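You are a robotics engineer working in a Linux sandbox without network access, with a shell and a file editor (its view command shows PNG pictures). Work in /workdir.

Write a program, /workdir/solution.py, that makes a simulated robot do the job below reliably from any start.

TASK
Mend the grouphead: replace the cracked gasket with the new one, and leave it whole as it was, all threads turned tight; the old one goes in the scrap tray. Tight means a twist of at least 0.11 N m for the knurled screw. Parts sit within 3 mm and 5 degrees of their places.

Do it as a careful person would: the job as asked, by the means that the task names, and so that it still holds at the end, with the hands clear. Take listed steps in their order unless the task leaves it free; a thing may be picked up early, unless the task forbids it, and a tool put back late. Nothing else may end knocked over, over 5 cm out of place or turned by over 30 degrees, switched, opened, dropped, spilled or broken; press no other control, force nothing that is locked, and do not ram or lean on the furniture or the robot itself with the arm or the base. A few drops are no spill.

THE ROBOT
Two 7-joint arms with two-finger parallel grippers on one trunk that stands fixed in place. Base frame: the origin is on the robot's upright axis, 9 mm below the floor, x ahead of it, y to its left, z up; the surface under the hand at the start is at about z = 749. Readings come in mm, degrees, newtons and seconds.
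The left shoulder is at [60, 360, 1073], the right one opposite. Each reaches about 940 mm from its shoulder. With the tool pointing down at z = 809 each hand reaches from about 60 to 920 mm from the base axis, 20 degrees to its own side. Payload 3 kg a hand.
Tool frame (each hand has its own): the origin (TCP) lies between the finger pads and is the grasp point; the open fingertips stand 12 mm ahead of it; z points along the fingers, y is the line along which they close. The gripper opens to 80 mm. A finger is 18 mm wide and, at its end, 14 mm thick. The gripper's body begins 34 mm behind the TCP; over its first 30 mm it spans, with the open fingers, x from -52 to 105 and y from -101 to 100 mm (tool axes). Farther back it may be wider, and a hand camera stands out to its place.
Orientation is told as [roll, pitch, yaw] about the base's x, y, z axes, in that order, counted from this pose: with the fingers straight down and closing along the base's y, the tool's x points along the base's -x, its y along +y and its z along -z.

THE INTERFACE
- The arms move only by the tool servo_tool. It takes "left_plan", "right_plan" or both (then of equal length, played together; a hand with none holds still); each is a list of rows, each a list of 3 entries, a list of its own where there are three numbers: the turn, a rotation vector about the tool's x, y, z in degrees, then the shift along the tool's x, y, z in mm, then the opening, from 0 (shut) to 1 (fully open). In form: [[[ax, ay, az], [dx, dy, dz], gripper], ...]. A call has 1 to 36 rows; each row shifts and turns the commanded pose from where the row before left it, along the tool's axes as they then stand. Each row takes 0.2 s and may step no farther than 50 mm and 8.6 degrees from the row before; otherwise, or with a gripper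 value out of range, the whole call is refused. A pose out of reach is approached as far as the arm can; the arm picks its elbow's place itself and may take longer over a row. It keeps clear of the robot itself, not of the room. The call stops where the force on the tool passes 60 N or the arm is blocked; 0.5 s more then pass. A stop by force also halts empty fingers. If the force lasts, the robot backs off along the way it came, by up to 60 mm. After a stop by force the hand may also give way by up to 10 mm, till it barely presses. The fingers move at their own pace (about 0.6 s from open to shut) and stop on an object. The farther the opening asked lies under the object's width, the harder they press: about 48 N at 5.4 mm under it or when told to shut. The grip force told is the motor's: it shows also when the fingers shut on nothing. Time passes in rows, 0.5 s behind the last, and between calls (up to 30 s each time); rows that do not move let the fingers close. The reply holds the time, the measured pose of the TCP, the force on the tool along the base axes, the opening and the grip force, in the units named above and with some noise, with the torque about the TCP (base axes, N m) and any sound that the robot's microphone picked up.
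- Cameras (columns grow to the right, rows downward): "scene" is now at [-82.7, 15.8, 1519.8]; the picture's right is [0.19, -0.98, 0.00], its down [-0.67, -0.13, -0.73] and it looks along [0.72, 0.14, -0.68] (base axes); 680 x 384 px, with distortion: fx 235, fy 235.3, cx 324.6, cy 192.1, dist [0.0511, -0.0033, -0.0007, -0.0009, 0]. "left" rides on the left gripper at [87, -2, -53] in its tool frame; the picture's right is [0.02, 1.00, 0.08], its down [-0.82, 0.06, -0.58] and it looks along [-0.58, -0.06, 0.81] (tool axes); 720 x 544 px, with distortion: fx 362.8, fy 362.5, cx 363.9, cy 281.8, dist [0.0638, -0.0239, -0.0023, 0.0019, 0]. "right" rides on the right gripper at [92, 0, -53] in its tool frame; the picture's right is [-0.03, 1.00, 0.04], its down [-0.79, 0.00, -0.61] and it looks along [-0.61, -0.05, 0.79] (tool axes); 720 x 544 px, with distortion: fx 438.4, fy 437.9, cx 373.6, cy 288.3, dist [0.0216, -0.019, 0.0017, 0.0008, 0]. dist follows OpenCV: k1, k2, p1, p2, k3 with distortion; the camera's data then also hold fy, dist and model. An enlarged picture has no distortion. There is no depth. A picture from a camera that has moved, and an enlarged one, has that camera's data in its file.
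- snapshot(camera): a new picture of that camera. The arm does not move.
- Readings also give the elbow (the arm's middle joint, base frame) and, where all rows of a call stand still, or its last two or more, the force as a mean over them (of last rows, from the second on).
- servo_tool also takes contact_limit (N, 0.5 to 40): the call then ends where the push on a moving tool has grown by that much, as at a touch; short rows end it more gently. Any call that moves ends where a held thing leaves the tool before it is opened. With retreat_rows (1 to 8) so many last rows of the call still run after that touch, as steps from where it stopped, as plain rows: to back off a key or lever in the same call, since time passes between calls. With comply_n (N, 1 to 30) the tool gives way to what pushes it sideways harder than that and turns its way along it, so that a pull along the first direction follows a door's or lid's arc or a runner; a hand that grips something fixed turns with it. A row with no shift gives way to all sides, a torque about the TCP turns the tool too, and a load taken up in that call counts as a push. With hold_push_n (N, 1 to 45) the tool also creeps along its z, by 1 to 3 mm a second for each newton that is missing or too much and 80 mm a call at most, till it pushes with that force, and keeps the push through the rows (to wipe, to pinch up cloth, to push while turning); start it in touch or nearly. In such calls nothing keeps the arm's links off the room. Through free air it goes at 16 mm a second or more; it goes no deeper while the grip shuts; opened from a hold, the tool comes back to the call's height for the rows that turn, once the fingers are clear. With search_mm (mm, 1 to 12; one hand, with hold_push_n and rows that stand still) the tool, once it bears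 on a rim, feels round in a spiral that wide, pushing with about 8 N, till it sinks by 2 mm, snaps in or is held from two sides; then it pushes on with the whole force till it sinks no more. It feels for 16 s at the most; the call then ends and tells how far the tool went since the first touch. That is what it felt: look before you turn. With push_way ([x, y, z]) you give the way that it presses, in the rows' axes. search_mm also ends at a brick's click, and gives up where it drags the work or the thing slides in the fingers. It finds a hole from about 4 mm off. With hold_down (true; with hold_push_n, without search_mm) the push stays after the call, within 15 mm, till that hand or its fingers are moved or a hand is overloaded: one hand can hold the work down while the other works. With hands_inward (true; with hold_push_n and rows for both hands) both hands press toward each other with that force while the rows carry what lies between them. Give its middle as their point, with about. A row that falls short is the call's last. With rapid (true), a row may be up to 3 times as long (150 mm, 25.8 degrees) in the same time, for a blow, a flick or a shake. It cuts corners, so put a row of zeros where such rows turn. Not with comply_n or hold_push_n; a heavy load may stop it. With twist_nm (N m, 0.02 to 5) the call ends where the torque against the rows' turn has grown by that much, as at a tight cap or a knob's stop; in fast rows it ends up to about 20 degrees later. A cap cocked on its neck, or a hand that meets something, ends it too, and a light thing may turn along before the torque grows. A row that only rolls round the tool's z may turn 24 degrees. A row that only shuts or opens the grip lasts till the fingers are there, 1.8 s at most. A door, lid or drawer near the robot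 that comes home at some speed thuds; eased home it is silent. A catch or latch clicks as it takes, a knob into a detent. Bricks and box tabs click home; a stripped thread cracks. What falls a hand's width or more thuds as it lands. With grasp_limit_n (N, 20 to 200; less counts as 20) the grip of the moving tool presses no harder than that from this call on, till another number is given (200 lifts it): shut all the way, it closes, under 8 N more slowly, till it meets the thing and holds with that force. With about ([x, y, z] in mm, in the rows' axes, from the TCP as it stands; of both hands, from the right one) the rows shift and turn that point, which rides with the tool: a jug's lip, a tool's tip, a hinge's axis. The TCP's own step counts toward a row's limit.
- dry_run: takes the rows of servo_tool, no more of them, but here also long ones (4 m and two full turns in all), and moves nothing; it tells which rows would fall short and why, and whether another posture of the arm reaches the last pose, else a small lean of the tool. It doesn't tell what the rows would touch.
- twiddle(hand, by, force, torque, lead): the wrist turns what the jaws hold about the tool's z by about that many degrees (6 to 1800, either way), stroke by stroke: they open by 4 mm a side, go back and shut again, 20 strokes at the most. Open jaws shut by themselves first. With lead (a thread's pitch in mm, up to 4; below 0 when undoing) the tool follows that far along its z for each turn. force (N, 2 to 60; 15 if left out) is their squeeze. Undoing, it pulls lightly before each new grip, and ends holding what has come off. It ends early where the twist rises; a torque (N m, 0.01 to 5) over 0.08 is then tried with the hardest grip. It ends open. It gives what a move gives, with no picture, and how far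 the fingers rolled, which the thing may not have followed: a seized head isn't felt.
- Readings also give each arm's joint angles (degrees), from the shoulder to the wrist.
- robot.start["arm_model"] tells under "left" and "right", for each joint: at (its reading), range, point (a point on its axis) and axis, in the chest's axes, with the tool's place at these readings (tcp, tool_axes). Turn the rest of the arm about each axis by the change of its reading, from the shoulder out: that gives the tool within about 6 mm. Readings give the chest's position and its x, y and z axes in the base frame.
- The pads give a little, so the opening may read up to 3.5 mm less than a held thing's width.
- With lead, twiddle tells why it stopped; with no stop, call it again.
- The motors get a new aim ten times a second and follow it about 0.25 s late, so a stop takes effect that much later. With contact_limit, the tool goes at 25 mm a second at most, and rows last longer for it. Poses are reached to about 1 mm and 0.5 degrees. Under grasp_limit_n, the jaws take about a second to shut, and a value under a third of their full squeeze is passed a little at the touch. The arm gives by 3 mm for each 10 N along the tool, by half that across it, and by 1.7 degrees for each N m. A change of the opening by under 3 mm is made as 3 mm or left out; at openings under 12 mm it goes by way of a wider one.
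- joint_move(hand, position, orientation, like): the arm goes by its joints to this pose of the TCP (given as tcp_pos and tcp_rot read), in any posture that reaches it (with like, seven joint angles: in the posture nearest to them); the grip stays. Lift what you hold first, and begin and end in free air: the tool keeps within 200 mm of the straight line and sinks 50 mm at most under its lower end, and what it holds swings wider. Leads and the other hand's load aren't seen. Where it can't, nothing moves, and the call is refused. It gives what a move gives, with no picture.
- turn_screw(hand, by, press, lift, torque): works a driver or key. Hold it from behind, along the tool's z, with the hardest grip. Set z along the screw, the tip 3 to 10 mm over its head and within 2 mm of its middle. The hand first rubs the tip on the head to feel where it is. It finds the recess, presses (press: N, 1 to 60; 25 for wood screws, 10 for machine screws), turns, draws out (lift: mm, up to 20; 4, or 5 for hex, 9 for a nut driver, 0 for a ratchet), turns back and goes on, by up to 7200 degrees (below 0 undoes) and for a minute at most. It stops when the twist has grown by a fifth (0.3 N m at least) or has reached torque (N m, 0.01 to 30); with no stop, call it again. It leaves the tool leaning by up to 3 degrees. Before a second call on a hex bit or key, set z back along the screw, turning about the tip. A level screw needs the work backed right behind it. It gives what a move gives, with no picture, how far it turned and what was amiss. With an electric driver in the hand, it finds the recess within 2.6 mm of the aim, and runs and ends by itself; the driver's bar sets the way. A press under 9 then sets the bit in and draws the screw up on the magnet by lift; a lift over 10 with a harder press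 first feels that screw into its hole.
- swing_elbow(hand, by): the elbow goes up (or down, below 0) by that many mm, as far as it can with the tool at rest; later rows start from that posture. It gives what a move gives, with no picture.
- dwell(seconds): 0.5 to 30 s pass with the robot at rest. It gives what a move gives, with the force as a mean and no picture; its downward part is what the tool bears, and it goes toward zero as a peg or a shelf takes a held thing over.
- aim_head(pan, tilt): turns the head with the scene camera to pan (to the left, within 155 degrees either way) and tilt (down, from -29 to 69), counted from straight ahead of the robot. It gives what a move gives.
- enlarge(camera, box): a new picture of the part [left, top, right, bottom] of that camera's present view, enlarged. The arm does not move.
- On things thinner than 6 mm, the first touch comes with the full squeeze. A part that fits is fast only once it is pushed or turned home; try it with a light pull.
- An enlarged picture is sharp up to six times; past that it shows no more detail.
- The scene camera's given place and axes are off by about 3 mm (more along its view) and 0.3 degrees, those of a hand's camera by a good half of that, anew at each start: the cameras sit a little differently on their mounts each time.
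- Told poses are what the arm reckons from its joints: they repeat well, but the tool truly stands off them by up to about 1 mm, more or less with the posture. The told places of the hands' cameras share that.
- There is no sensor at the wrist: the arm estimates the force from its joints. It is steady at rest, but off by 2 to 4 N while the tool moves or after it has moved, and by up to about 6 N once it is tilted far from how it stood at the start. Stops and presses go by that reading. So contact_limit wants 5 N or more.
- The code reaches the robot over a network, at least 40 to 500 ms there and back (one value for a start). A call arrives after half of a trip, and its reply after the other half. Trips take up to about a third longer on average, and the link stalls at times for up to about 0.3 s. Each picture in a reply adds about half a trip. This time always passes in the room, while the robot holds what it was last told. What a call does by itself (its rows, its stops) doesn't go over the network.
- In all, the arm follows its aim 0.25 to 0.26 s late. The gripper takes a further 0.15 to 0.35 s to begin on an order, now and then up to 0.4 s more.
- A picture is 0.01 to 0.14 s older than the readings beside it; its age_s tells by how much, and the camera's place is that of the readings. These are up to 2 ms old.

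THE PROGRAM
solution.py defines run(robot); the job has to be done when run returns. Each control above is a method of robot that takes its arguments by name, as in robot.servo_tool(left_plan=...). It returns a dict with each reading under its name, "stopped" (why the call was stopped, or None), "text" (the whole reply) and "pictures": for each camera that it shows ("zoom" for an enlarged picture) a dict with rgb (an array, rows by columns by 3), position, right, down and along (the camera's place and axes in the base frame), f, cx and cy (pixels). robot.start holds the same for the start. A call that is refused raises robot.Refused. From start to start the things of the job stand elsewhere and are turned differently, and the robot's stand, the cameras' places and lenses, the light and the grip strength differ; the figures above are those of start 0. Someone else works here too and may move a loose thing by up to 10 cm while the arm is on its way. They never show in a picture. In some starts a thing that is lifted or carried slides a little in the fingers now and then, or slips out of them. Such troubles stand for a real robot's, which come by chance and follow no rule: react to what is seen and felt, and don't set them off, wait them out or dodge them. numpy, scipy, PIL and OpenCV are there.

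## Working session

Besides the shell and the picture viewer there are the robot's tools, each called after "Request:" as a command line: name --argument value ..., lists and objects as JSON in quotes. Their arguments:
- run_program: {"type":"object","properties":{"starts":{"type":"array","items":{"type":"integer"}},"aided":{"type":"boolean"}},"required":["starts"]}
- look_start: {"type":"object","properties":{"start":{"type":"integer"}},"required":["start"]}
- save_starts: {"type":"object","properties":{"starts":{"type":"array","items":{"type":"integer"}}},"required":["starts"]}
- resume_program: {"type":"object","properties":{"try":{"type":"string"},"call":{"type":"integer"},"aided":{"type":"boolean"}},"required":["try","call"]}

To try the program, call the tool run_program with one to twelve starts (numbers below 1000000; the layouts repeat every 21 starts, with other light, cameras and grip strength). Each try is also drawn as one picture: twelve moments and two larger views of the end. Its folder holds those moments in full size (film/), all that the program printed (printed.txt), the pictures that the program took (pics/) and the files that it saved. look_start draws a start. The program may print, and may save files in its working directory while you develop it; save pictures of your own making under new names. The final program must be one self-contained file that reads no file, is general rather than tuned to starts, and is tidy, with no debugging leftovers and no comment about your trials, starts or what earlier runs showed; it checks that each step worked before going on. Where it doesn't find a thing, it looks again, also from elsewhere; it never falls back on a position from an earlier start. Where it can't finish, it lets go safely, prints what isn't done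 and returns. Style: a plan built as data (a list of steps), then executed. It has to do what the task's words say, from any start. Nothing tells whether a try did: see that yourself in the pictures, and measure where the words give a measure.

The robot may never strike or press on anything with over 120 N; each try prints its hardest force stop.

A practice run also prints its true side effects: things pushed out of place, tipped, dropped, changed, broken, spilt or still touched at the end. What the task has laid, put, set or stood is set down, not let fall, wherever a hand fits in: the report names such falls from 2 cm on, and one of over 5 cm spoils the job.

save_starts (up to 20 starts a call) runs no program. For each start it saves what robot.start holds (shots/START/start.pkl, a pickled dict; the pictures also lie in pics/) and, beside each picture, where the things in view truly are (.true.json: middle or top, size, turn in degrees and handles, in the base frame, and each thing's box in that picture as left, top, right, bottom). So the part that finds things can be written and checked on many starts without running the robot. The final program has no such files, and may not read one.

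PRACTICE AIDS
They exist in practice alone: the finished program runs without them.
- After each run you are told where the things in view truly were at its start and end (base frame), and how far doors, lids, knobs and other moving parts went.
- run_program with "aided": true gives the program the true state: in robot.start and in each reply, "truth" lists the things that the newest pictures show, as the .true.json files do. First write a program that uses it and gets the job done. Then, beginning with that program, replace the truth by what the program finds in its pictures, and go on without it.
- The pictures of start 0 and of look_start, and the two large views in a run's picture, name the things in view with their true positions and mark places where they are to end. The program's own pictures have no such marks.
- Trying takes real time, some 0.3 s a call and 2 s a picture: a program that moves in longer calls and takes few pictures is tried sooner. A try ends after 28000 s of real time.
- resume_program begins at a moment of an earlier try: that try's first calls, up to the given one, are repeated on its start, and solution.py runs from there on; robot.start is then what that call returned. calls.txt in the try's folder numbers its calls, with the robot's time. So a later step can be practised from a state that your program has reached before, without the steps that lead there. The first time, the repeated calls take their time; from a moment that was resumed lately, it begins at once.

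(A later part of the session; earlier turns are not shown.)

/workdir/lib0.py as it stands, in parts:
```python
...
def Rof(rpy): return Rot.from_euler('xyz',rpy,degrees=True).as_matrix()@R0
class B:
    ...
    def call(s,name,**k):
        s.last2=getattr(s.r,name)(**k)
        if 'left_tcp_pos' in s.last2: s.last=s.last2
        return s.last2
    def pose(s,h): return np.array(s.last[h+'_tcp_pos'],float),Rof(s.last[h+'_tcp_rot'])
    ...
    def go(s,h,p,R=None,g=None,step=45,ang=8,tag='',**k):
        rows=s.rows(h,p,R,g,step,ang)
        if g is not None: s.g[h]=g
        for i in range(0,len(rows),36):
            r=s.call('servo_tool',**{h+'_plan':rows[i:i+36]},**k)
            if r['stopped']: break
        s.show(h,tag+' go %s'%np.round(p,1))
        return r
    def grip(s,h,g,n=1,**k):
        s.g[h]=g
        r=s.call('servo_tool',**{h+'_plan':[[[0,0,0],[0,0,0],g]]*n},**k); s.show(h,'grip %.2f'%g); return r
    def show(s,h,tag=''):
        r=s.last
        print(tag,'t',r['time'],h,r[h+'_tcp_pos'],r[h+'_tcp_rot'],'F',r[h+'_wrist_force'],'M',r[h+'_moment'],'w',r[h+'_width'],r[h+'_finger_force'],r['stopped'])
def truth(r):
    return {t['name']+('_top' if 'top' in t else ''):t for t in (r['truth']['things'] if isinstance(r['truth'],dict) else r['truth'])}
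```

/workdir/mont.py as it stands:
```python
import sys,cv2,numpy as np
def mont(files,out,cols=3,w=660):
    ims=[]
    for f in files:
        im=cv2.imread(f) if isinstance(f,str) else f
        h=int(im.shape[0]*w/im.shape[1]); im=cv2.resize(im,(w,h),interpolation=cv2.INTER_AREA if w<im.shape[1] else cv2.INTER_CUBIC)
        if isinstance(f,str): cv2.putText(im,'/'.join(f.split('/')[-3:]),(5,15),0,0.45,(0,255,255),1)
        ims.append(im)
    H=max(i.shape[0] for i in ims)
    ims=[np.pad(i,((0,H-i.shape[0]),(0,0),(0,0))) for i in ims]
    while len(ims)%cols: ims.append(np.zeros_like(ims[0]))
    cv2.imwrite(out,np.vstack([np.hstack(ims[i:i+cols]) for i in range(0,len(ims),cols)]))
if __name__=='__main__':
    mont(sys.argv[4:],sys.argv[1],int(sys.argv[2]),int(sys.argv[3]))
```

Request:
run_program --starts '[0]' --aided true

```text
start 0: the program ran to its end; ended at 16 s after 20 calls; force stops 0; side effects: none; picture: runs/004_start0/film.png
truly, at the start (base frame, mm): new gasket middle [834.0, -147.0, 753.0], turned 120.0 degrees; group screen middle [780.0, 75.0, 815.0], turned -81.0 degrees; knurled screw middle [780.0, 75.0, 823.0], turned -81.0 degrees; cracked gasket middle [780.0, 75.0, 802.0], turned -81.0 degrees; scrap tray top [725.0, 311.0, 753.0], turned -86.0 degrees; scrap tray middle [725.0, 311.0, 763.0], turned -86.0 degrees; screw holder middle [655.0, -56.0, 774.0], turned -105.0 degrees; returned grouphead middle [807.0, 79.0, 789.0], turned -81.0 degrees
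truly, at the end (base frame, mm): new gasket middle [834.0, -147.0, 753.0], turned 120.0 degrees; group screen middle [780.0, 75.0, 815.0], turned -81.0 degrees; knurled screw middle [780.0, 75.0, 823.0], turned -81.0 degrees; cracked gasket middle [780.0, 75.0, 802.0], turned -81.0 degrees; scrap tray top [725.0, 311.0, 753.0], turned -86.0 degrees; returned grouphead middle [807.0, 79.0, 789.0], turned -81.0 degrees; screw holder middle [655.0, -56.0, 774.0], turned -105.0 degrees; scrap tray middle [725.0, 311.0, 763.0], turned -86.0 degrees; leaflet middle [1069.0, 44.0, 876.0], turned -93.0 degrees
1050] t 1.5 left [450.2, 400.2, 1050.4] [-0.2, -0.2, 0.1] F [0.5, -2.0, -0.3] M [0.26, 0.16, -0.01] w 80.0 0.1 None
time: 1.5
left_tcp_pos: [450.2, 400.2, 1050.4]
left_tcp_rot: [-0.2, -0.2, 0.1]
left_wrist_force: [0.5, -2.0, -0.3]
left_moment: [0.26, 0.16, -0.01]
left_width: 80.0
left_finger_force: 0.1
left_joint angles: [-1.6, -26.2, -4.2, 148.5, -1.9, 57.4, -4.2]
left_elbow: [-6.1, 364.2, 1392.9]
right_tcp_pos: [538.7, -175.1, 1094.6]
right_tcp_rot: [0.0, 0.1, 0.0]
right_wrist_force: [0.8, -0.2, 0.5]
right_moment: [0.03, -0.07, 0.11]
right_width: 80.0
right_finger_force: 0.0
right_joint angles: [15.2, -6.9, 5.7, 123.0, 0.8, 63.9, 20.5]
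right_elbow: [100.0, -341.2, 1397.1]
left joints allow a turn about the tool's z of: [250.0, -170.0]
chest position: [0.2, -0.2, 1073.2]
chest axes: [[1.0, 0.0001, -0.0002], [-0.0001, 1.0, 0.0], [0.0002, 0.0, 1.0]]
head pan, tilt: [11.0, 43.1] dict_keys(['stopped', 'text', 'time', 'left_tcp_pos', 'left_tcp_rot', 'left_wrist_force', 'left_moment', 'left_width', 'left_finger_force', 'left_joint angles', 'left_elbow', 'right_tcp_pos', 'right_tcp_rot', 'right_wrist_force', 'right_moment', 'right_width', 'right_finger_force', 'right_joint angles', 'right_elbow', "left joints allow a turn about the tool's z of", 'chest position', 'chest axes', 'head pan, tilt', 'truth', 'pictures']) dict_keys([])
 go [ 740   75 1000] t 4.3 right [730.6, 65.4, 1003.2] [0.0, 0.0, 0.0] F [0.5, 0.5, 1.1] M [-0.1, -0.01, 0.07] w 80.0 0.1 None
taken dict_keys(['stopped', 'text', 'taken', 'truth', 'pictures'])
 go [ 740   75 1020] t 6.3 right [739.8, 73.8, 1021.3] [0.1, -30.2, 0.2] F [0.0, 1.5, 1.6] M [-0.3, 0.04, 0.07] w 80.0 0.0 None
 go [780  75 900] t 8.4 right [767.9, 74.9, 933.8] [-0.1, -8.6, -0.1] F [-0.3, -0.5, 1.5] M [-0.01, 0.03, 0.25] w 80.0 0.0 None
 go [750.  75. 870.] t 9.8 right [757.1, 73.4, 901.4] [0.1, -4.6, -0.1] F [0.0, 0.0, 1.7] M [0.05, -0.26, 0.11] w 80.0 0.0 None
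[31.6, 74.0, 3.2, 25.1, -5.6, 77.1, 33.5]
 go [760.7  52.  870. ] t 12.2 right [758.0, 57.2, 879.7] [-0.3, -1.7, 35.7] F [0.0, -0.4, -0.1] M [-0.05, -0.13, 0.26] w 80.0 0.1 None
[29.6, 73.7, 4.4, 28.4, -4.5, 76.4, -3.9]
 go [785.2  45.5 870. ] t 13.8 right [759.4, 55.3, 879.1] [-0.3, -1.6, 42.8] F [-0.1, -0.2, 1.7] M [-0.17, -0.07, 0.05] w 80.0 0.1 None
[29.4, 74.4, 4.7, 27.2, -4.6, 76.9, -11.3]
 go [758.8  96.2 870. ] t 15.5 right [756.9, 57.1, 877.8] [-0.3, -1.5, 34.9] F [0.5, 0.2, 1.5] M [-0.12, -0.03, -0.11] w 80.0 0.0 None
[30.2, 71.9, 2.3, 31.8, -2.4, 74.8, -3.5]
```

```bash
cd /workdir; ls runs/004_start0 runs/004_start0/*/; head -c 2500 runs/004_start0/printed.txt; cat runs/004_start0/calls.txt | cut -c1-200
```

```text
runs/004_start0:
calls.txt
film
film.png
pics
printed.txt
solution.py

runs/004_start0/film/:
00_0s.png
01_0s.png
02_6s.png
03_6s.png
04_6s.png
05_6s.png
06_12s.png
07_12s.png
08_12s.png
09_12s.png
10_16s.png
11_16s.png

runs/004_start0/pics/:
000_left.json
000_left.png
000_right.json
000_right.png
000_scene.json
000_scene.png
001_zoom.json
001_zoom.png
004_right.json
004_right.png
007_right.json
007_right.png
009_right.json
009_right.png
011_right.json
011_right.png
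012_zoom.json
012_zoom.png
015_right.json
015_right.png
016_zoom.json
016_zoom.png
018_right.json
018_right.png
019_zoom.json
019_zoom.png
021_right.json
021_right.png
022_zoom.json
022_zoom.png
[{'name': 'new gasket', 'centre': [834.0, -147.0, 753.0], 'size': [75.0, 73.0, 9.0], 'yaw': 120.0, 'tilt': 0, 'foot_top_z': [749.0, 757.0]}, {'name': 'group screen', 'centre': [780.0, 75.0, 815.0], 'size': [62.0, 62.0, 16.0], 'yaw': -81.0, 'tilt': 0, 'foot_top_z': [807.0, 823.0]}, {'name': 'knurled screw', 'centre': [780.0, 75.0, 823.0], 'size': [19.0, 19.0, 20.0], 'yaw': -81.0, 'tilt': 0, 'foot_top_z': [813.0, 833.0]}, {'name': 'cracked gasket', 'centre': [780.0, 75.0, 802.0], 'size': [75.0, 73.0, 9.0], 'yaw': -81.0, 'tilt': 0, 'foot_top_z': [798.0, 807.0]}, {'name': 'scrap tray', 'top': [725.0, 311.0, 753.0], 'size': [110.0, 110.0], 'yaw': -86.0}, {'name': 'scrap tray', 'centre': [725.0, 311.0, 763.0], 'size': [120.0, 120.0, 29.0], 'yaw': -86.0, 'tilt': 0, 'foot_top_z': [749.0, 777.0]}, {'name': 'screw holder', 'centre': [655.0, -56.0, 774.0], 'size': [51.0, 51.0, 16.0], 'yaw': -105.0, 'tilt': 90, 'foot_top_z': [749.0, 800.0]}, {'name': 'returned grouphead', 'centre': [807.0, 79.0, 789.0], 'size': [95.0, 148.0, 64.0], 'yaw': -81.0, 'tilt': 0, 'foot_top_z': [757.0, 821.0]}]
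5.18 times; it has an f, cx and cy of its own dict_keys(['stopped', 'text', '5.18 times; it has an f, cx and cy of its own', 'truth', 'pictures']) {'position': array([ -82.7,   15.8, 1519.8]), 'right': array([ 0.1912, -0.9815,  0.    ]), 'down': array([-0.6703, -0.1306, -0.7305]), 'along': array([ 0.717 ,  0.1397, -0.6829]), 'f': 1217.8, 'cx': 132.3, 'cy': 472.5, 'age_s': 0.031, 'rgb': (385, 680, 3)}
 go [ 450  400 1050] t 1.5 left [450.2, 400.2, 1050.4] [-0.2, -0.2, 0.1] F [0.5, -2.0, -0.3] M [0.26, 0.16, -0.01] w 80.0 0.1 None
time: 1.5
left_tcp_pos: [450.2, 400.2, 1050.4]
left_tcp_rot: [-0.2, -0.2, 0.1]
left_wrist_force: [0.5, -2.0, -0.3]
left_moment: [0.26, 0.16, -0.01]
left_width: 80.0
left_finger_force: 0.1
left_joint angles: [-1.6, -26.2, -4.2, 148.5, -1.9, 57.4, -4.2]
left_elbow: [-6.1, 364.2, 1392.9]
right_tcp_pos: [538.7, -175.1, 1094.6]
right_tcp_rot: [0.0, 0.1, 0.0]
right_wrist_force: [0.8, -0.2, 0.5]
right_moment: [0.03, -0.07, 0.11]
right_width: 80.0
right_finger_force: 0.0
right_joint angles: [15.2, -6.9, 5.7, 123.0, 0.8, 63.9, 20.5]
right_elbow: [100.0, -341.2, 1397.1]
left joints allow a turn about the tool's z of: [250.0, -170.0]
chest position: [0.2, -0.2, 1073.2]
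chest axes: [[1.0, 0.0001, -0.0002], [-0.0001, 1.0, 0.0], [0.0002, 0.0, 1.0]]
head pan, tilt: [11.0, 43.1] dict_keys(['stopped', 'text', 'time', 'left_tcp_pos', 'left_tcp_rot', 'left_wrist_force', 'left_mom1 0.1 s enlarge
2 1.5 s servo_tool
3 4.3 s servo_tool
4 4.5 s snapshot
5 6.3 s servo_tool
6 6.5 s snapshot
7 8.4 s servo_tool
8 8.6 s snapshot
9 9.8 s servo_tool
10 9.9 s snapshot
11 10.2 s enlarge
12 12.2 s servo_tool
13 12.4 s snapshot
14 12.6 s enlarge
15 13.8 s servo_tool
16 14.0 s snapshot
17 14.3 s enlarge
18 15.5 s servo_tool
19 15.7 s snapshot
20 16.0 s enlarge
```

View /workdir/runs/004_start0/film.png

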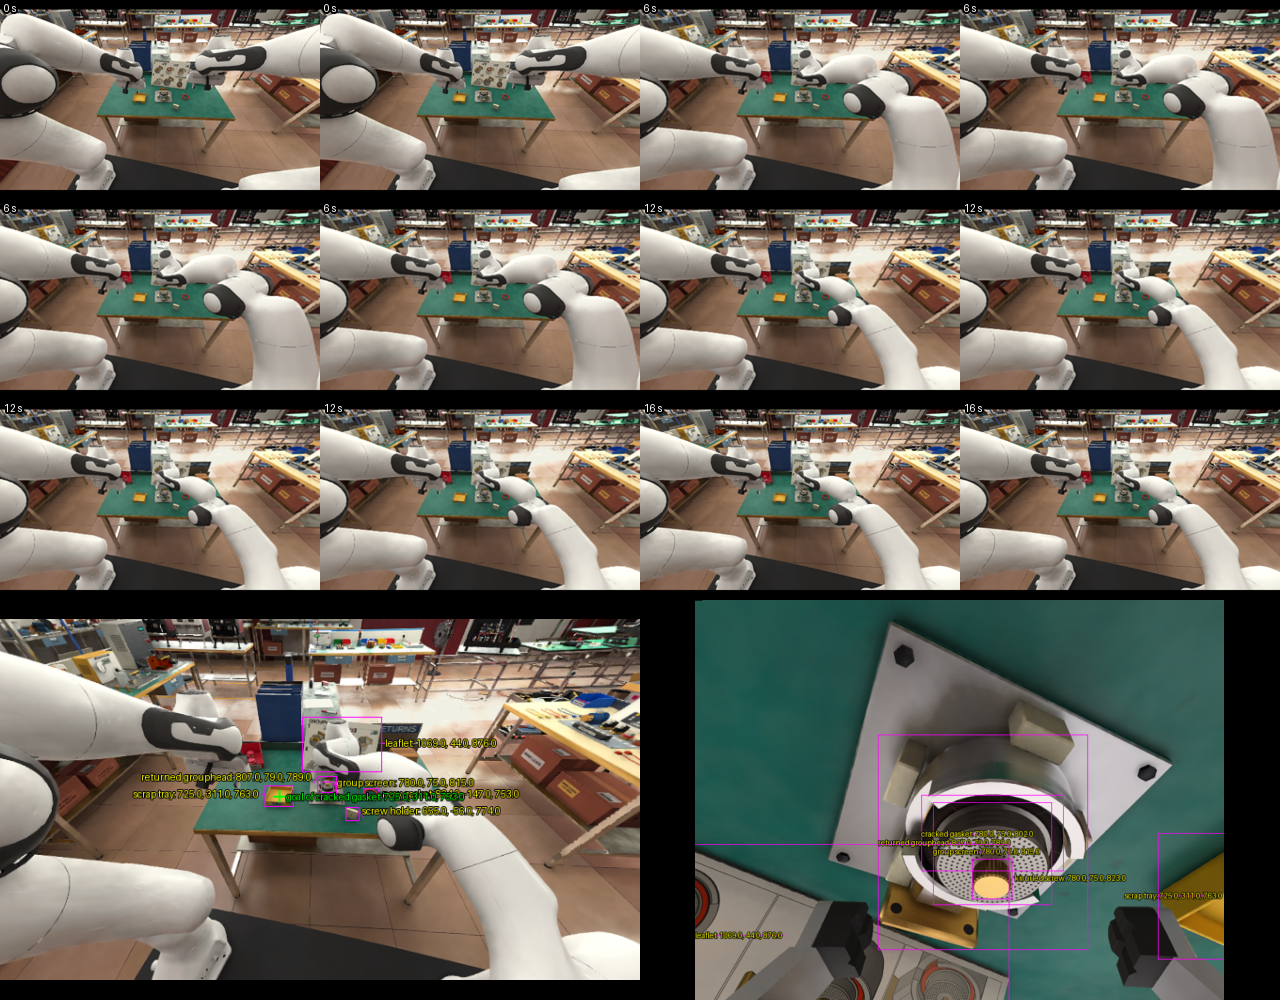

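```bash
cd /workdir; python3 -c "
import cv2
im=cv2.imread('runs/004_start0/pics/007_right.png'); cv2.imwrite('/tmp/a.png',im[::-1,::-1])"; python3 mont.py /tmp/m.png 2 950 runs/004_start0/pics/001_zoom.png /tmp/a.png runs/004_start0/pics/{011_right,015_right}.png
```

```text
(no output)
```

View /tmp/m.png

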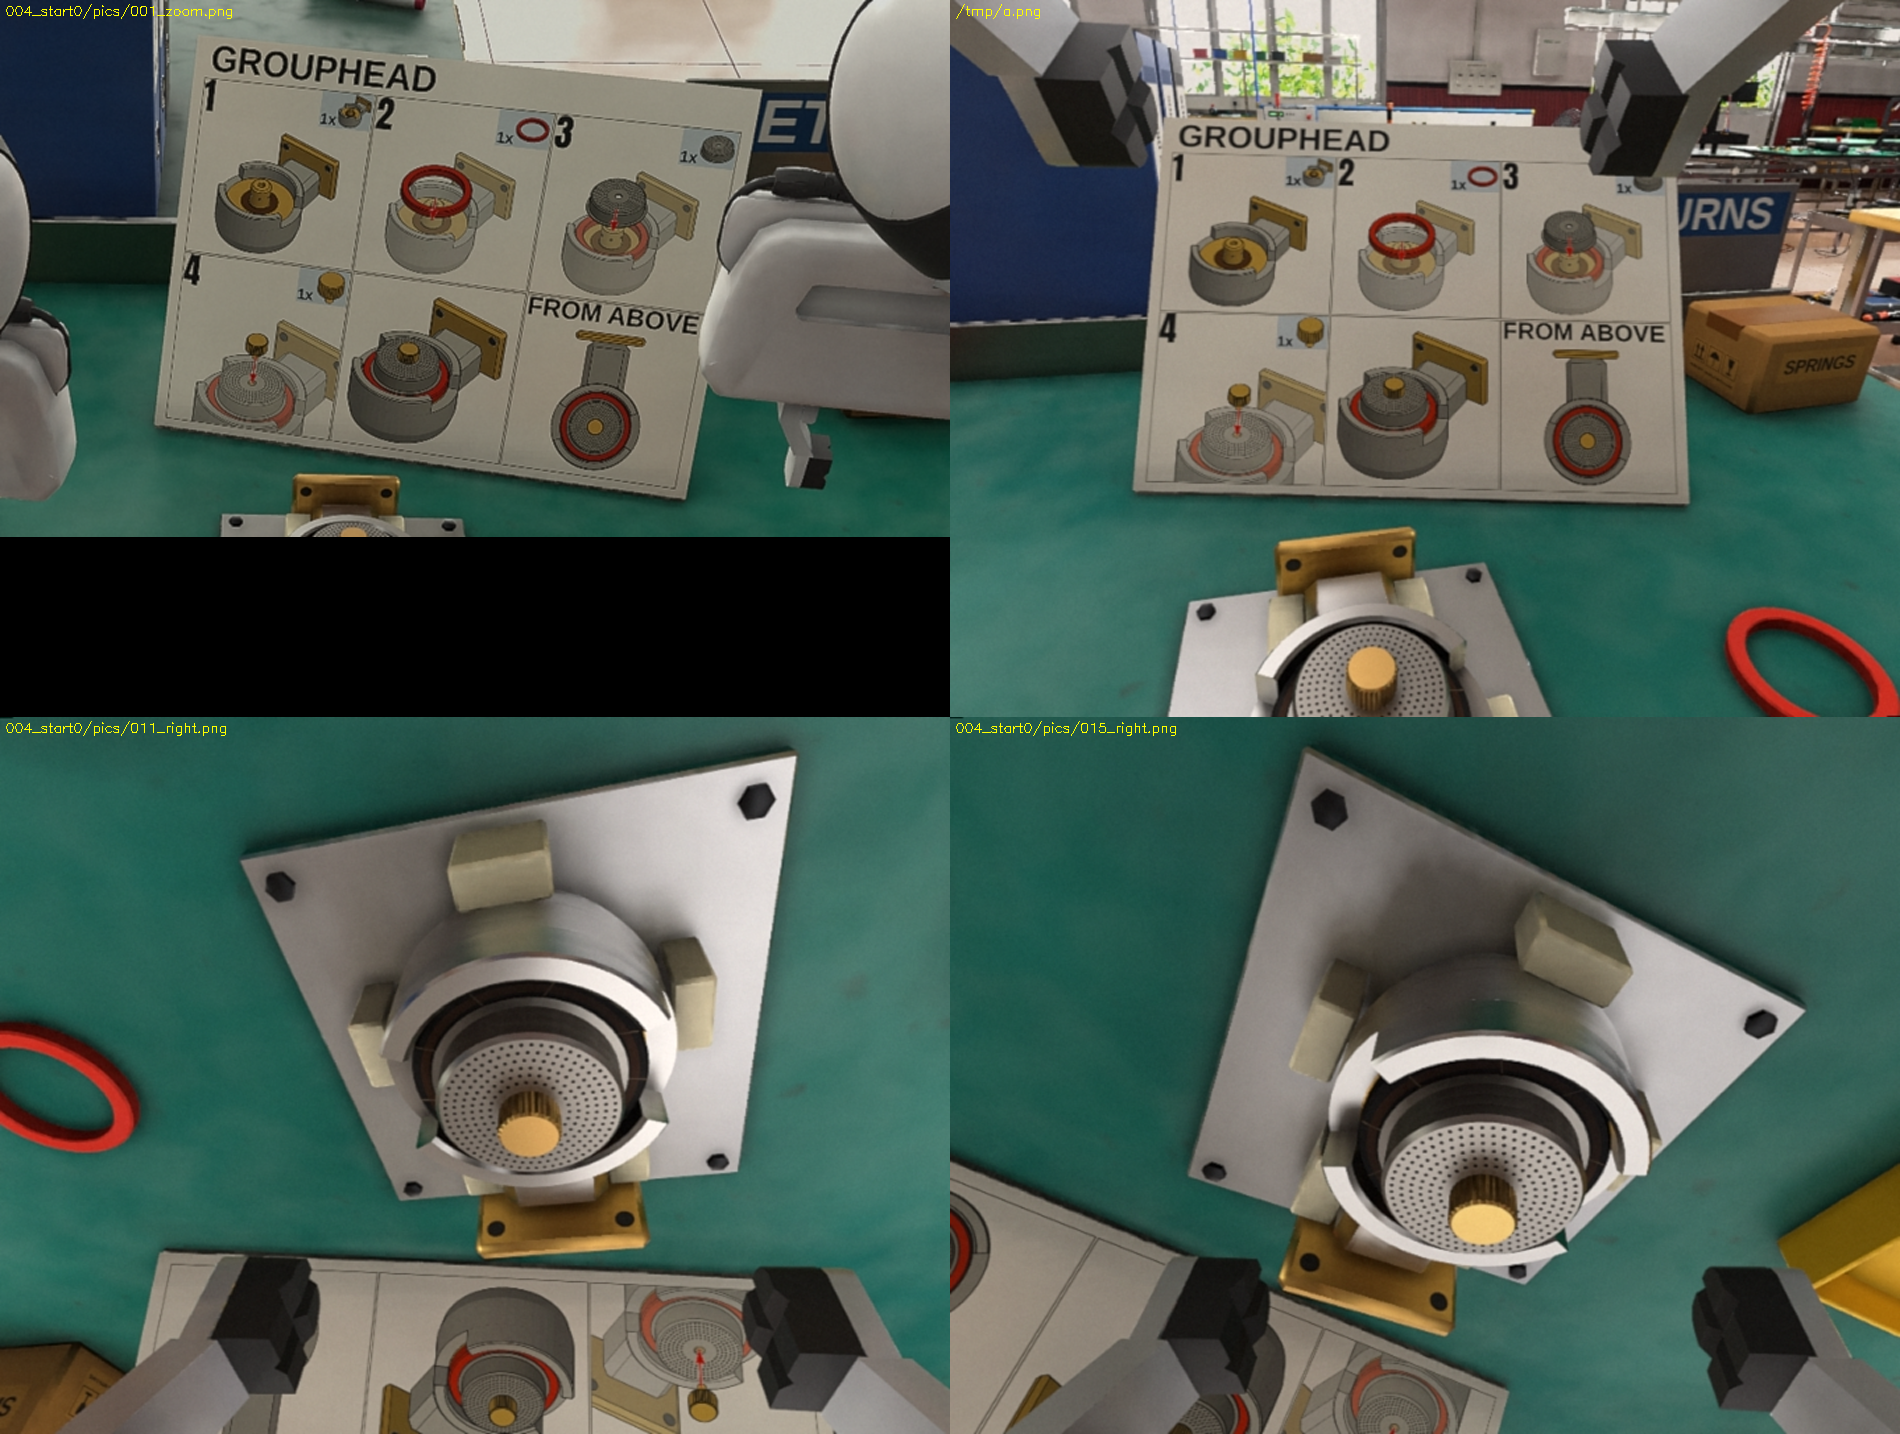

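```bash
cd /workdir; cat >> lib0.py <<'E'
def proj(p,X):
    d=np.array(X,float)-p['position']; x=d@p['right']/(d@p['along']); y=d@p['down']/(d@p['along'])
    if 'dist' in p:
        k1,k2,p1,p2,k3=p['dist']; r2=x*x+y*y; k=1+k1*r2+k2*r2*r2
        x,y=x*k+2*p1*x*y+p2*(r2+2*x*x), y*k+p1*(r2+2*y*y)+2*p2*x*y
    return np.stack([p['cx']+p['f']*x,p['cy']+p.get('fy',p['f'])*y],-1)
def cam_now(b,h):
    p=dict(b.cam0[h]) 
    if h=='scene': return p
    t,R=b.pose(h); t0,Ra=b.pose0[h]; M=R@Ra.T
    p['position']=t+M@(p['position']-t0)
    for k in('right','down','along'): p[k]=M@p[k]
    return p
def init_cams(b):
    b.cam0={};b.pose0={}
    for h in('left','right','scene'):
        pics=b.r.start['pictures']
        b.cam0[h]=pics[h] if h in pics else b.call('snapshot',camera=h)['pictures'][h]
        if h!='scene': b.pose0[h]=b.pose(h)
def zoom(b,h,X,half):
    p=cam_now(b,h); u=proj(p,X); H,W=p['rgb'].shape[:2]
    hy=half*p['f']/((np.array(X)-p['position'])@p['along']); hy=min(hy,H/2); hx=hy*W/H
    u=np.clip(u,[hx,hy],[W-hx,H-hy])
    return b.call('enlarge',camera=h,box=[int(u[0]-hx),int(u[1]-hy),int(u[0]+hx),int(u[1]+hy)])['pictures']['zoom']
def short(r):
    skip=('left_','right_','chest','head pan','time')
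    return ' | '.join(l for l in r['text'].split('\n') if not l.startswith(skip))
def tr(r,*names):
    t=truth(r)
    for n in names:
        if n in t: print('   TRUE',n,t[n]['centre'],t[n]['size'],t[n]['yaw'],t[n]['tilt'],t[n]['foot_top_z'])
E
cat lib0.py > solution.py; cat >> solution.py <<'E'
def run(robot):
    b=B(robot); init_cams(b)
    c=np.array([780,75,815.])
    b.go('right',[720,-20,1000],Rof([0,-35,10]))
    zoom(b,'right',[1090,140,925],60)
    zoom(b,'right',[1085,-60,925],60)
    b.go('right',[740,-130,850],Rof([0,-35,80]))
    zoom(b,'right',c,45)
    h='left'
    R=Rof([0,0,9])
    b.go(h,[740,75,950],R)
    b.go(h,[780,75,870],R)
    b.call('snapshot',camera=h)
    zoom(b,h,c,45)
    b.grip(h,0.4)
    zoom(b,'right',[780,75,870],35)
    b.go(h,[780,75,837],R,step=10)
    b.call('snapshot',camera=h)
    zoom(b,'right',[780,75,830],30)
    r=b.grip(h,0.0,grasp_limit_n=20)
    zoom(b,'right',[780,75,830],30)
    r=b.call('twiddle',hand=h,by=-360,force=30,lead=-1.0); print(short(r)); b.show(h); tr(r,'knurled screw','group screen')
    zoom(b,'right',[780,75,830],30)
E
```

```text
(no output)
```

Request:
run_program --starts '[0]' --aided true

```text
start 0: the program ran to its end; ended at 49 s after 18 calls; force stops 0; side effects: the hand isn't clear of bg screen; picture: runs/005_start0/film.png
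truly, at the start (base frame, mm): new gasket middle [834.0, -147.0, 753.0], turned 120.0 degrees; group screen middle [780.0, 75.0, 815.0], turned -81.0 degrees; knurled screw middle [780.0, 75.0, 823.0], turned -81.0 degrees; cracked gasket middle [780.0, 75.0, 802.0], turned -81.0 degrees; scrap tray top [725.0, 311.0, 753.0], turned -86.0 degrees; scrap tray middle [725.0, 311.0, 763.0], turned -86.0 degrees; screw holder middle [655.0, -56.0, 774.0], turned -105.0 degrees; returned grouphead middle [807.0, 79.0, 789.0], turned -81.0 degrees
truly, at the end (base frame, mm): new gasket middle [834.0, -147.0, 753.0], turned 120.0 degrees; group screen middle [780.0, 75.0, 815.0], turned -81.0 degrees; knurled screw middle [780.0, 75.0, 824.0], turned -82.0 degrees; cracked gasket middle [781.0, 75.0, 802.0], turned -81.0 degrees; returned grouphead middle [807.0, 79.0, 789.0], turned -81.0 degrees; screw holder middle [655.0, -56.0, 774.0], turned -105.0 degrees; scrap tray middle [725.0, 311.0, 763.0], turned -86.0 degrees; leaflet middle [1069.0, 44.0, 876.0], turned -93.0 degrees
 go [ 720  -20 1000] t 1.8 right [718.8, -19.4, 999.9] [-0.2, -34.6, 10.2] F [-0.5, -0.6, 3.1] M [-0.19, -0.07, -0.02] w 80.0 0.0 None
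 go [ 740 -130  850] t 5.0 right [741.6, -129.9, 849.0] [-0.4, -35.5, 80.2] F [-1.3, 0.2, 2.5] M [-0.1, -0.21, 0.06] w 80.0 0.1 None
 go [740  75 950] t 7.6 left [739.8, 74.8, 950.0] [0.1, -0.1, 8.7] F [-0.6, 1.0, -0.4] M [-0.08, -0.17, 0.03] w 80.0 0.0 None
 go [780  75 870] t 8.8 left [779.7, 75.8, 869.6] [-0.2, 0.2, 9.2] F [0.4, 0.3, -0.5] M [0.04, 0.03, -0.09] w 80.0 0.0 None
grip 0.40 t 10.9 left [780.1, 75.5, 870.6] [-0.2, 0.1, 9.2] F [0.1, -0.1, 0.0] M [0.09, 0.05, -0.1] w 32.5 0.0 None
 go [780  75 837] t 12.7 left [780.0, 75.6, 837.3] [-0.2, 0.2, 9.2] F [0.7, -0.5, -0.5] M [0.12, 0.15, -0.05] w 32.5 0.1 None
grip 0.00 t 15.1 left [779.9, 74.4, 837.0] [0.2, 0.1, 9.2] F [2.2, -2.6, -1.1] M [0.06, 0.05, -0.08] w 17.5 18.1 None
fingers rolled: -360.0 | strokes: 3
 t 48.3 left [780.3, 74.4, 838.3] [-0.1, 0.2, 9.1] F [-0.9, -1.2, -2.2] M [0.05, -0.07, -0.1] w 28.3 0.0 None
   TRUE knurled screw [780.0, 75.0, 824.0] [19.0, 19.0, 20.0] -82.0 0 [814.0, 834.0]
   TRUE group screen [780.0, 75.0, 815.0] [62.0, 62.0, 16.0] -81.0 0 [807.0, 823.0]
```

```bash
cd /workdir; ls runs/005_start0/pics/*.png; python3 mont.py /tmp/m.png 3 660 $(ls runs/005_start0/pics/*.png | tail -n +4 | head -9)
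```

```text
runs/005_start0/pics/000_left.png
runs/005_start0/pics/000_right.png
runs/005_start0/pics/000_scene.png
runs/005_start0/pics/002_zoom.png
runs/005_start0/pics/003_zoom.png
runs/005_start0/pics/006_zoom.png
runs/005_start0/pics/009_left.png
runs/005_start0/pics/010_zoom.png
runs/005_start0/pics/013_zoom.png
runs/005_start0/pics/015_left.png
runs/005_start0/pics/016_zoom.png
runs/005_start0/pics/018_zoom.png
runs/005_start0/pics/021_zoom.png
```

View /tmp/m.png

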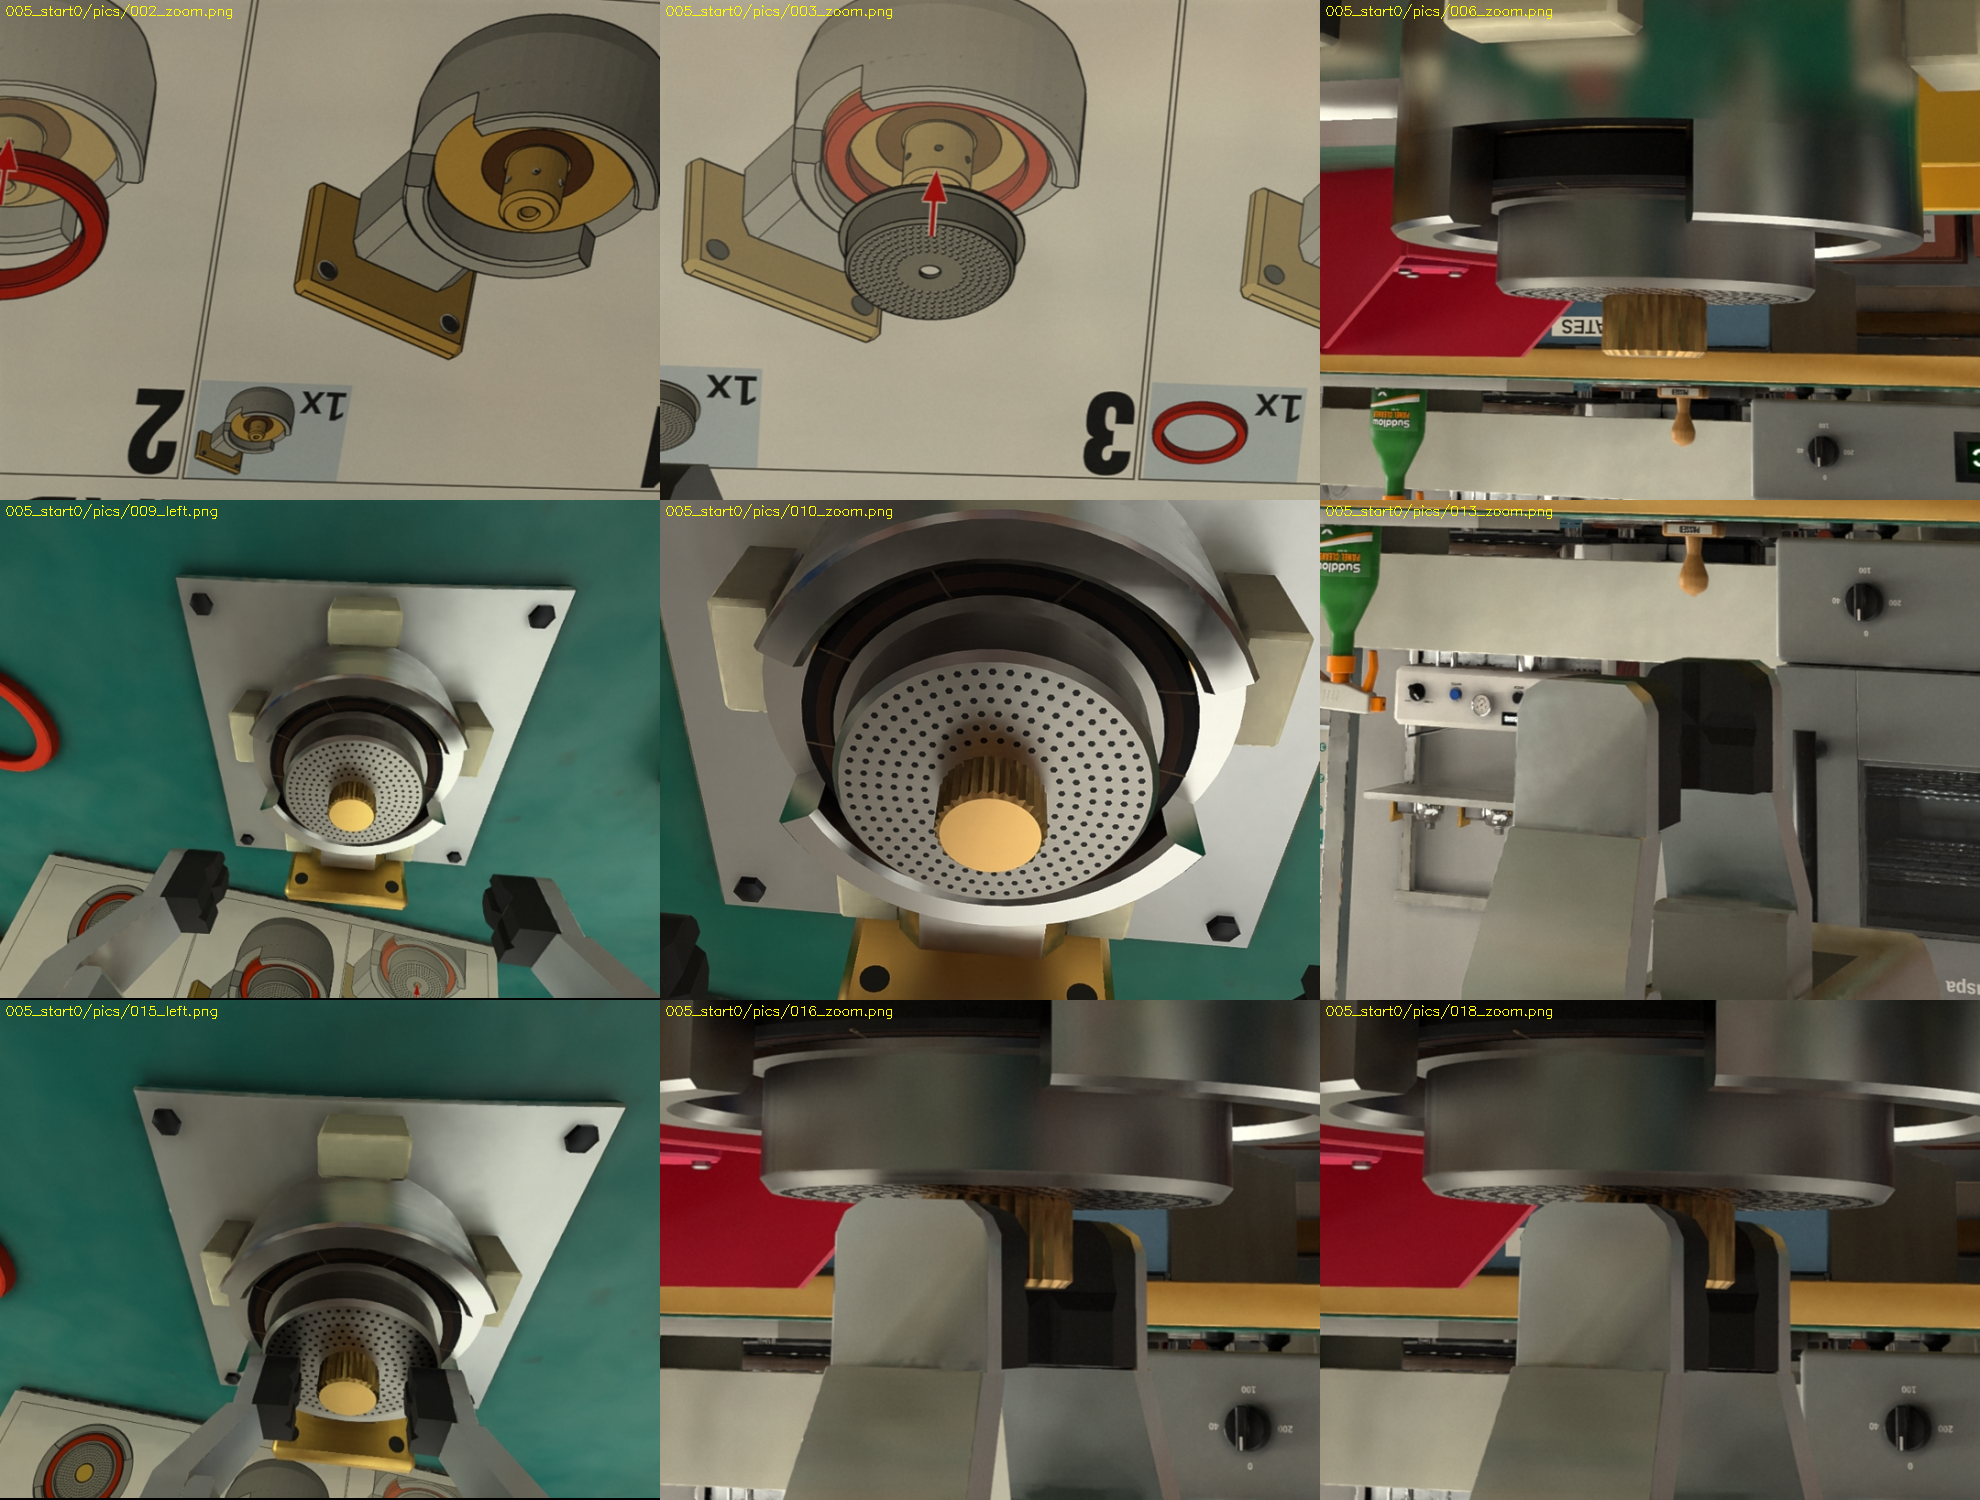

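```bash
cd /workdir; cat lib0.py > solution.py; cat >> solution.py <<'E'
def run(robot):
    b=B(robot); print(robot.start.keys()); b.call('dwell',seconds=0.5) ; init_cams(b)
    h='left'
    for i in range(4):
        r=b.call('twiddle',hand=h,by=-1800,force=20,lead=-1.0); print(short(r)); b.show(h); tr(r,'knurled screw','group screen')
        print([k for k in r if not k.startswith(('left_','right_'))])
        zoom(b,'right',[780,75,830],30)
        if r[h+'_width']<20: break
    b.call('snapshot',camera=h)
E
sed -i 's/s.r=robot; s.last=robot.start; s.g=.*/s.r=robot; s.last=robot.start if "left_width" in robot.start else robot.dwell(seconds=0.5); s.g={h:min(1,s.last[h+"_width"]\/80) if s.last[h+"_finger_force"]<3 else 0 for h in("left","right")}/' lib0.py solution.py
```

```text
(no output)
```

Request:
resume_program --try "005_start0" --call 17 --aided true

```text
start 0: the program ran to its end; ended at 246 s after 11 calls; force stops 0; side effects: bg screw is still touched; picture: runs/006_start0/film.png
truly, at the start (base frame, mm): new gasket middle [834.0, -147.0, 753.0], turned 120.0 degrees; group screen middle [780.0, 75.0, 815.0], turned -81.0 degrees; knurled screw middle [780.0, 75.0, 823.0], turned -81.0 degrees; cracked gasket middle [780.0, 75.0, 802.0], turned -81.0 degrees; scrap tray top [725.0, 311.0, 753.0], turned -86.0 degrees; scrap tray middle [725.0, 311.0, 763.0], turned -86.0 degrees; screw holder middle [655.0, -56.0, 774.0], turned -105.0 degrees; returned grouphead middle [807.0, 79.0, 789.0], turned -81.0 degrees
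truly, at the end (base frame, mm): new gasket middle [834.0, -147.0, 753.0], turned 120.0 degrees; group screen middle [781.0, 75.0, 815.0], turned -81.0 degrees; knurled screw middle [780.0, 75.0, 835.0], turned 171.0 degrees; cracked gasket middle [781.0, 75.0, 802.0], turned -82.0 degrees; returned grouphead middle [807.0, 79.0, 789.0], turned -82.0 degrees; screw holder middle [655.0, -56.0, 774.0], turned -105.0 degrees; scrap tray middle [725.0, 311.0, 763.0], turned -86.0 degrees; leaflet middle [1069.0, 44.0, 876.0], turned -93.0 degrees
dict_keys(['stopped', 'text', 'time', 'left_tcp_pos', 'left_tcp_rot', 'left_wrist_force', 'left_mean force', 'left_moment', 'left_width', 'left_finger_force', 'left_joint angles', 'left_elbow', 'right_tcp_pos', 'right_tcp_rot', 'right_wrist_force', 'right_mean force', 'right_moment', 'right_width', 'right_finger_force', 'right_joint angles', 'right_elbow', 'chest position', 'chest axes', 'head pan, tilt', 'fingers rolled', 'strokes', 'truth', 'pictures', 'arm_model'])
fingers rolled: -980.0 | strokes: 6
 t 125.4 left [780.9, 74.7, 841.8] [-0.3, 0.2, 89.8] F [-0.5, -1.2, -2.6] M [0.12, -0.04, -0.11] w 28.5 0.1 None
   TRUE knurled screw [780.0, 75.0, 827.0] [19.0, 19.0, 20.0] 177.0 0 [817.0, 837.0]
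   TRUE group screen [781.0, 75.0, 815.0] [62.0, 62.0, 16.0] -81.0 0 [807.0, 823.0]
['stopped', 'text', 'time', 'chest position', 'chest axes', 'head pan, tilt', 'fingers rolled', 'strokes', 'truth', 'pictures']
fingers rolled: -900.0 | strokes: 6
 t 200.1 left [780.6, 74.7, 845.5] [-0.4, -0.7, 89.6] F [0.1, -1.3, -2.6] M [0.19, 0.12, -0.04] w 28.5 0.0 None
   TRUE knurled screw [780.0, 75.0, 829.0] [19.0, 19.0, 20.0] -5.0 0 [820.0, 839.0]
   TRUE group screen [780.0, 75.0, 815.0] [62.0, 62.0, 16.0] -82.0 0 [807.0, 823.0]
['stopped', 'text', 'time', 'chest position', 'chest axes', 'head pan, tilt', 'fingers rolled', 'strokes', 'truth', 'pictures']
fingers rolled: -540.0 | strokes: 4 | stopped: it has come off its thread and is still held
 t 245.6 left [780.7, 74.7, 852.4] [-0.4, -1.0, 89.8] F [-0.1, -0.5, -2.9] M [0.17, 0.12, -0.03] w 17.1 16.4 it has come off its thread and is still held
   TRUE knurled screw [780.0, 75.0, 835.0] [19.0, 19.0, 20.0] 171.0 0 [826.0, 845.0]
   TRUE group screen [781.0, 75.0, 815.0] [62.0, 62.0, 16.0] -81.0 0 [807.0, 823.0]
['stopped', 'text', 'time', 'chest position', 'chest axes', 'head pan, tilt', 'fingers rolled', 'strokes', 'truth', 'pictures']
```

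```bash
cd /workdir; cat runs/006_start0/calls.txt | tail -12; cat lib0.py > solution.py; cat >> solution.py <<'E'
def run(robot):
    b=B(robot); init_cams(b)
    h='left'; b.g[h]=0; N=('knurled screw','group screen','cracked gasket')
    p,R=b.pose(h)
    r=b.go(h,p+[0,0,15],step=10); tr(r,*N)
    zoom(b,'right',[780,75,838],25)
    zoom(b,h,[780,75,838],35)
    r=b.go(h,p,step=10); tr(r,*N)
    r=b.go(h,p+[0,0,-8],step=1,contact_limit=5); tr(r,*N); print(short(r))
    r=b.grip(h,0.4,2); tr(r,*N)
    r=b.go(h,p+[0,0,30],step=10); tr(r,*N)
    zoom(b,'right',[780,75,830],25)
    R=Rof([0,0,9])
    r=b.go(h,[780.5,74.7,870],R,g=0.9); tr(r,*N)
    r=b.go(h,[780.5,74.7,823],R,step=10); tr(r,*N)
    r=b.grip(h,0,grasp_limit_n=20); tr(r,*N)
    zoom(b,'right',[780,75,820],35)
    r=b.go(h,[780.5,74.7,835],R,step=2); tr(r,*N)
    r=b.go(h,[780.5,74.7,880],R,step=10); tr(r,*N)
    zoom(b,'right',[780,75,840],55)
    b.call('snapshot',camera=h)
E
```

```text
17 48.3 s twiddle
18 49.5 s dwell
19 49.7 s snapshot
20 50.0 s snapshot
21 50.2 s snapshot
22 125.4 s twiddle
23 125.7 s enlarge
24 200.1 s twiddle
25 200.3 s enlarge
26 245.6 s twiddle
27 245.7 s enlarge
28 246.0 s snapshot
```

Request:
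resume_program --try "006_start0" --call 26 --aided true

```text
start 0: the program ran to its end; ended at 266 s after 19 calls; force stops 0; side effects: bg screen is still touched; picture: runs/007_start0/film.png
truly, at the start (base frame, mm): new gasket middle [834.0, -147.0, 753.0], turned 120.0 degrees; group screen middle [780.0, 75.0, 815.0], turned -81.0 degrees; knurled screw middle [780.0, 75.0, 823.0], turned -81.0 degrees; cracked gasket middle [780.0, 75.0, 802.0], turned -81.0 degrees; scrap tray top [725.0, 311.0, 753.0], turned -86.0 degrees; scrap tray middle [725.0, 311.0, 763.0], turned -86.0 degrees; screw holder middle [655.0, -56.0, 774.0], turned -105.0 degrees; returned grouphead middle [807.0, 79.0, 789.0], turned -81.0 degrees
truly, at the end (base frame, mm): new gasket middle [834.0, -147.0, 753.0], turned 120.0 degrees; group screen middle [780.0, 75.0, 871.0], turned -81.0 degrees; knurled screw middle [780.0, 75.0, 880.0], turned 167.0 degrees; cracked gasket middle [780.0, 75.0, 802.0], turned -82.0 degrees; returned grouphead middle [807.0, 79.0, 789.0], turned -82.0 degrees; screw holder middle [655.0, -56.0, 774.0], turned -105.0 degrees; scrap tray middle [725.0, 311.0, 763.0], turned -86.0 degrees; leaflet middle [1069.0, 44.0, 876.0], turned -93.0 degrees
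 [821.0, 840.0]
   TRUE group screen [780.0, 75.0, 815.0] [62.0, 62.0, 16.0] -82.0 0 [807.0, 823.0]
   TRUE cracked gasket [780.0, 75.0, 802.0] [75.0, 73.0, 9.0] -82.0 0 [798.0, 807.0]
 go [780.6  74.7 882.3] t 253.9 left [780.1, 74.2, 881.8] [-0.3, -1.0, 89.8] F [-0.5, -1.0, -2.3] M [0.1, 0.01, -0.05] w 32.0 0.1 None
   TRUE knurled screw [780.0, 75.0, 831.0] [19.0, 19.0, 20.0] 167.0 0 [821.0, 840.0]
   TRUE group screen [780.0, 75.0, 815.0] [62.0, 62.0, 16.0] -82.0 0 [807.0, 823.0]
   TRUE cracked gasket [780.0, 75.0, 802.0] [75.0, 73.0, 9.0] -82.0 0 [798.0, 807.0]
 go [780.5  74.7 870. ] t 257.1 left [780.5, 74.6, 869.9] [0.2, -0.1, 9.3] F [-0.8, 0.1, -1.0] M [0.13, -0.2, 0.05] w 72.0 0.0 None
   TRUE knurled screw [780.0, 75.0, 831.0] [19.0, 19.0, 20.0] 167.0 0 [821.0, 840.0]
   TRUE group screen [780.0, 75.0, 815.0] [62.0, 62.0, 16.0] -82.0 0 [807.0, 823.0]
   TRUE cracked gasket [780.0, 75.0, 802.0] [75.0, 73.0, 9.0] -82.0 0 [798.0, 807.0]
 go [780.5  74.7 823. ] t 258.8 left [779.8, 74.8, 822.7] [-0.3, -0.1, 8.7] F [-1.1, -0.2, -0.4] M [0.07, 0.06, -0.06] w 72.0 0.1 None
   TRUE knurled screw [780.0, 75.0, 831.0] [19.0, 19.0, 20.0] 167.0 0 [821.0, 840.0]
   TRUE group screen [780.0, 75.0, 815.0] [62.0, 62.0, 16.0] -82.0 0 [807.0, 823.0]
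   TRUE cracked gasket [780.0, 75.0, 802.0] [75.0, 73.0, 9.0] -82.0 0 [798.0, 807.0]
grip 0.00 t 260.8 left [779.8, 74.8, 822.8] [-0.3, -0.1, 8.7] F [-1.1, -0.2, -0.5] M [0.08, 0.05, -0.05] w 56.8 17.8 None
   TRUE knurled screw [780.0, 75.0, 831.0] [19.0, 19.0, 20.0] 167.0 0 [821.0, 840.0]
   TRUE group screen [780.0, 75.0, 815.0] [62.0, 62.0, 16.0] -82.0 0 [807.0, 823.0]
   TRUE cracked gasket [780.0, 75.0, 802.0] [75.0, 73.0, 9.0] -82.0 0 [798.0, 807.0]
 go [780.5  74.7 835. ] t 263.2 left [781.3, 74.8, 835.6] [0.2, -0.1, 9.2] F [-0.5, -0.7, -2.2] M [0.27, 0.14, -0.03] w 56.8 18.1 None
   TRUE knurled screw [781.0, 75.0, 836.0] [19.0, 19.0, 20.0] 167.0 1 [826.0, 846.0]
   TRUE group screen [781.0, 75.0, 827.0] [62.0, 62.0, 16.0] -81.0 1 [819.0, 836.0]
   TRUE cracked gasket [780.0, 75.0, 802.0] [75.0, 73.0, 9.0] -82.0 0 [798.0, 807.0]
 go [780.5  74.7 880. ] t 264.9 left [780.1, 75.0, 878.7] [0.2, 0.3, 9.2] F [0.8, -0.2, -2.7] M [0.05, 0.35, 0.04] w 56.8 17.4 None
   TRUE knurled screw [780.0, 75.0, 879.0] [19.0, 19.0, 20.0] 167.0 1 [869.0, 889.0]
   TRUE group screen [780.0, 75.0, 871.0] [62.0, 62.0, 16.0] -81.0 1 [863.0, 879.0]
   TRUE cracked gasket [780.0, 75.0, 802.0] [75.0, 73.0, 9.0] -82.0 0 [798.0, 807.0]
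```

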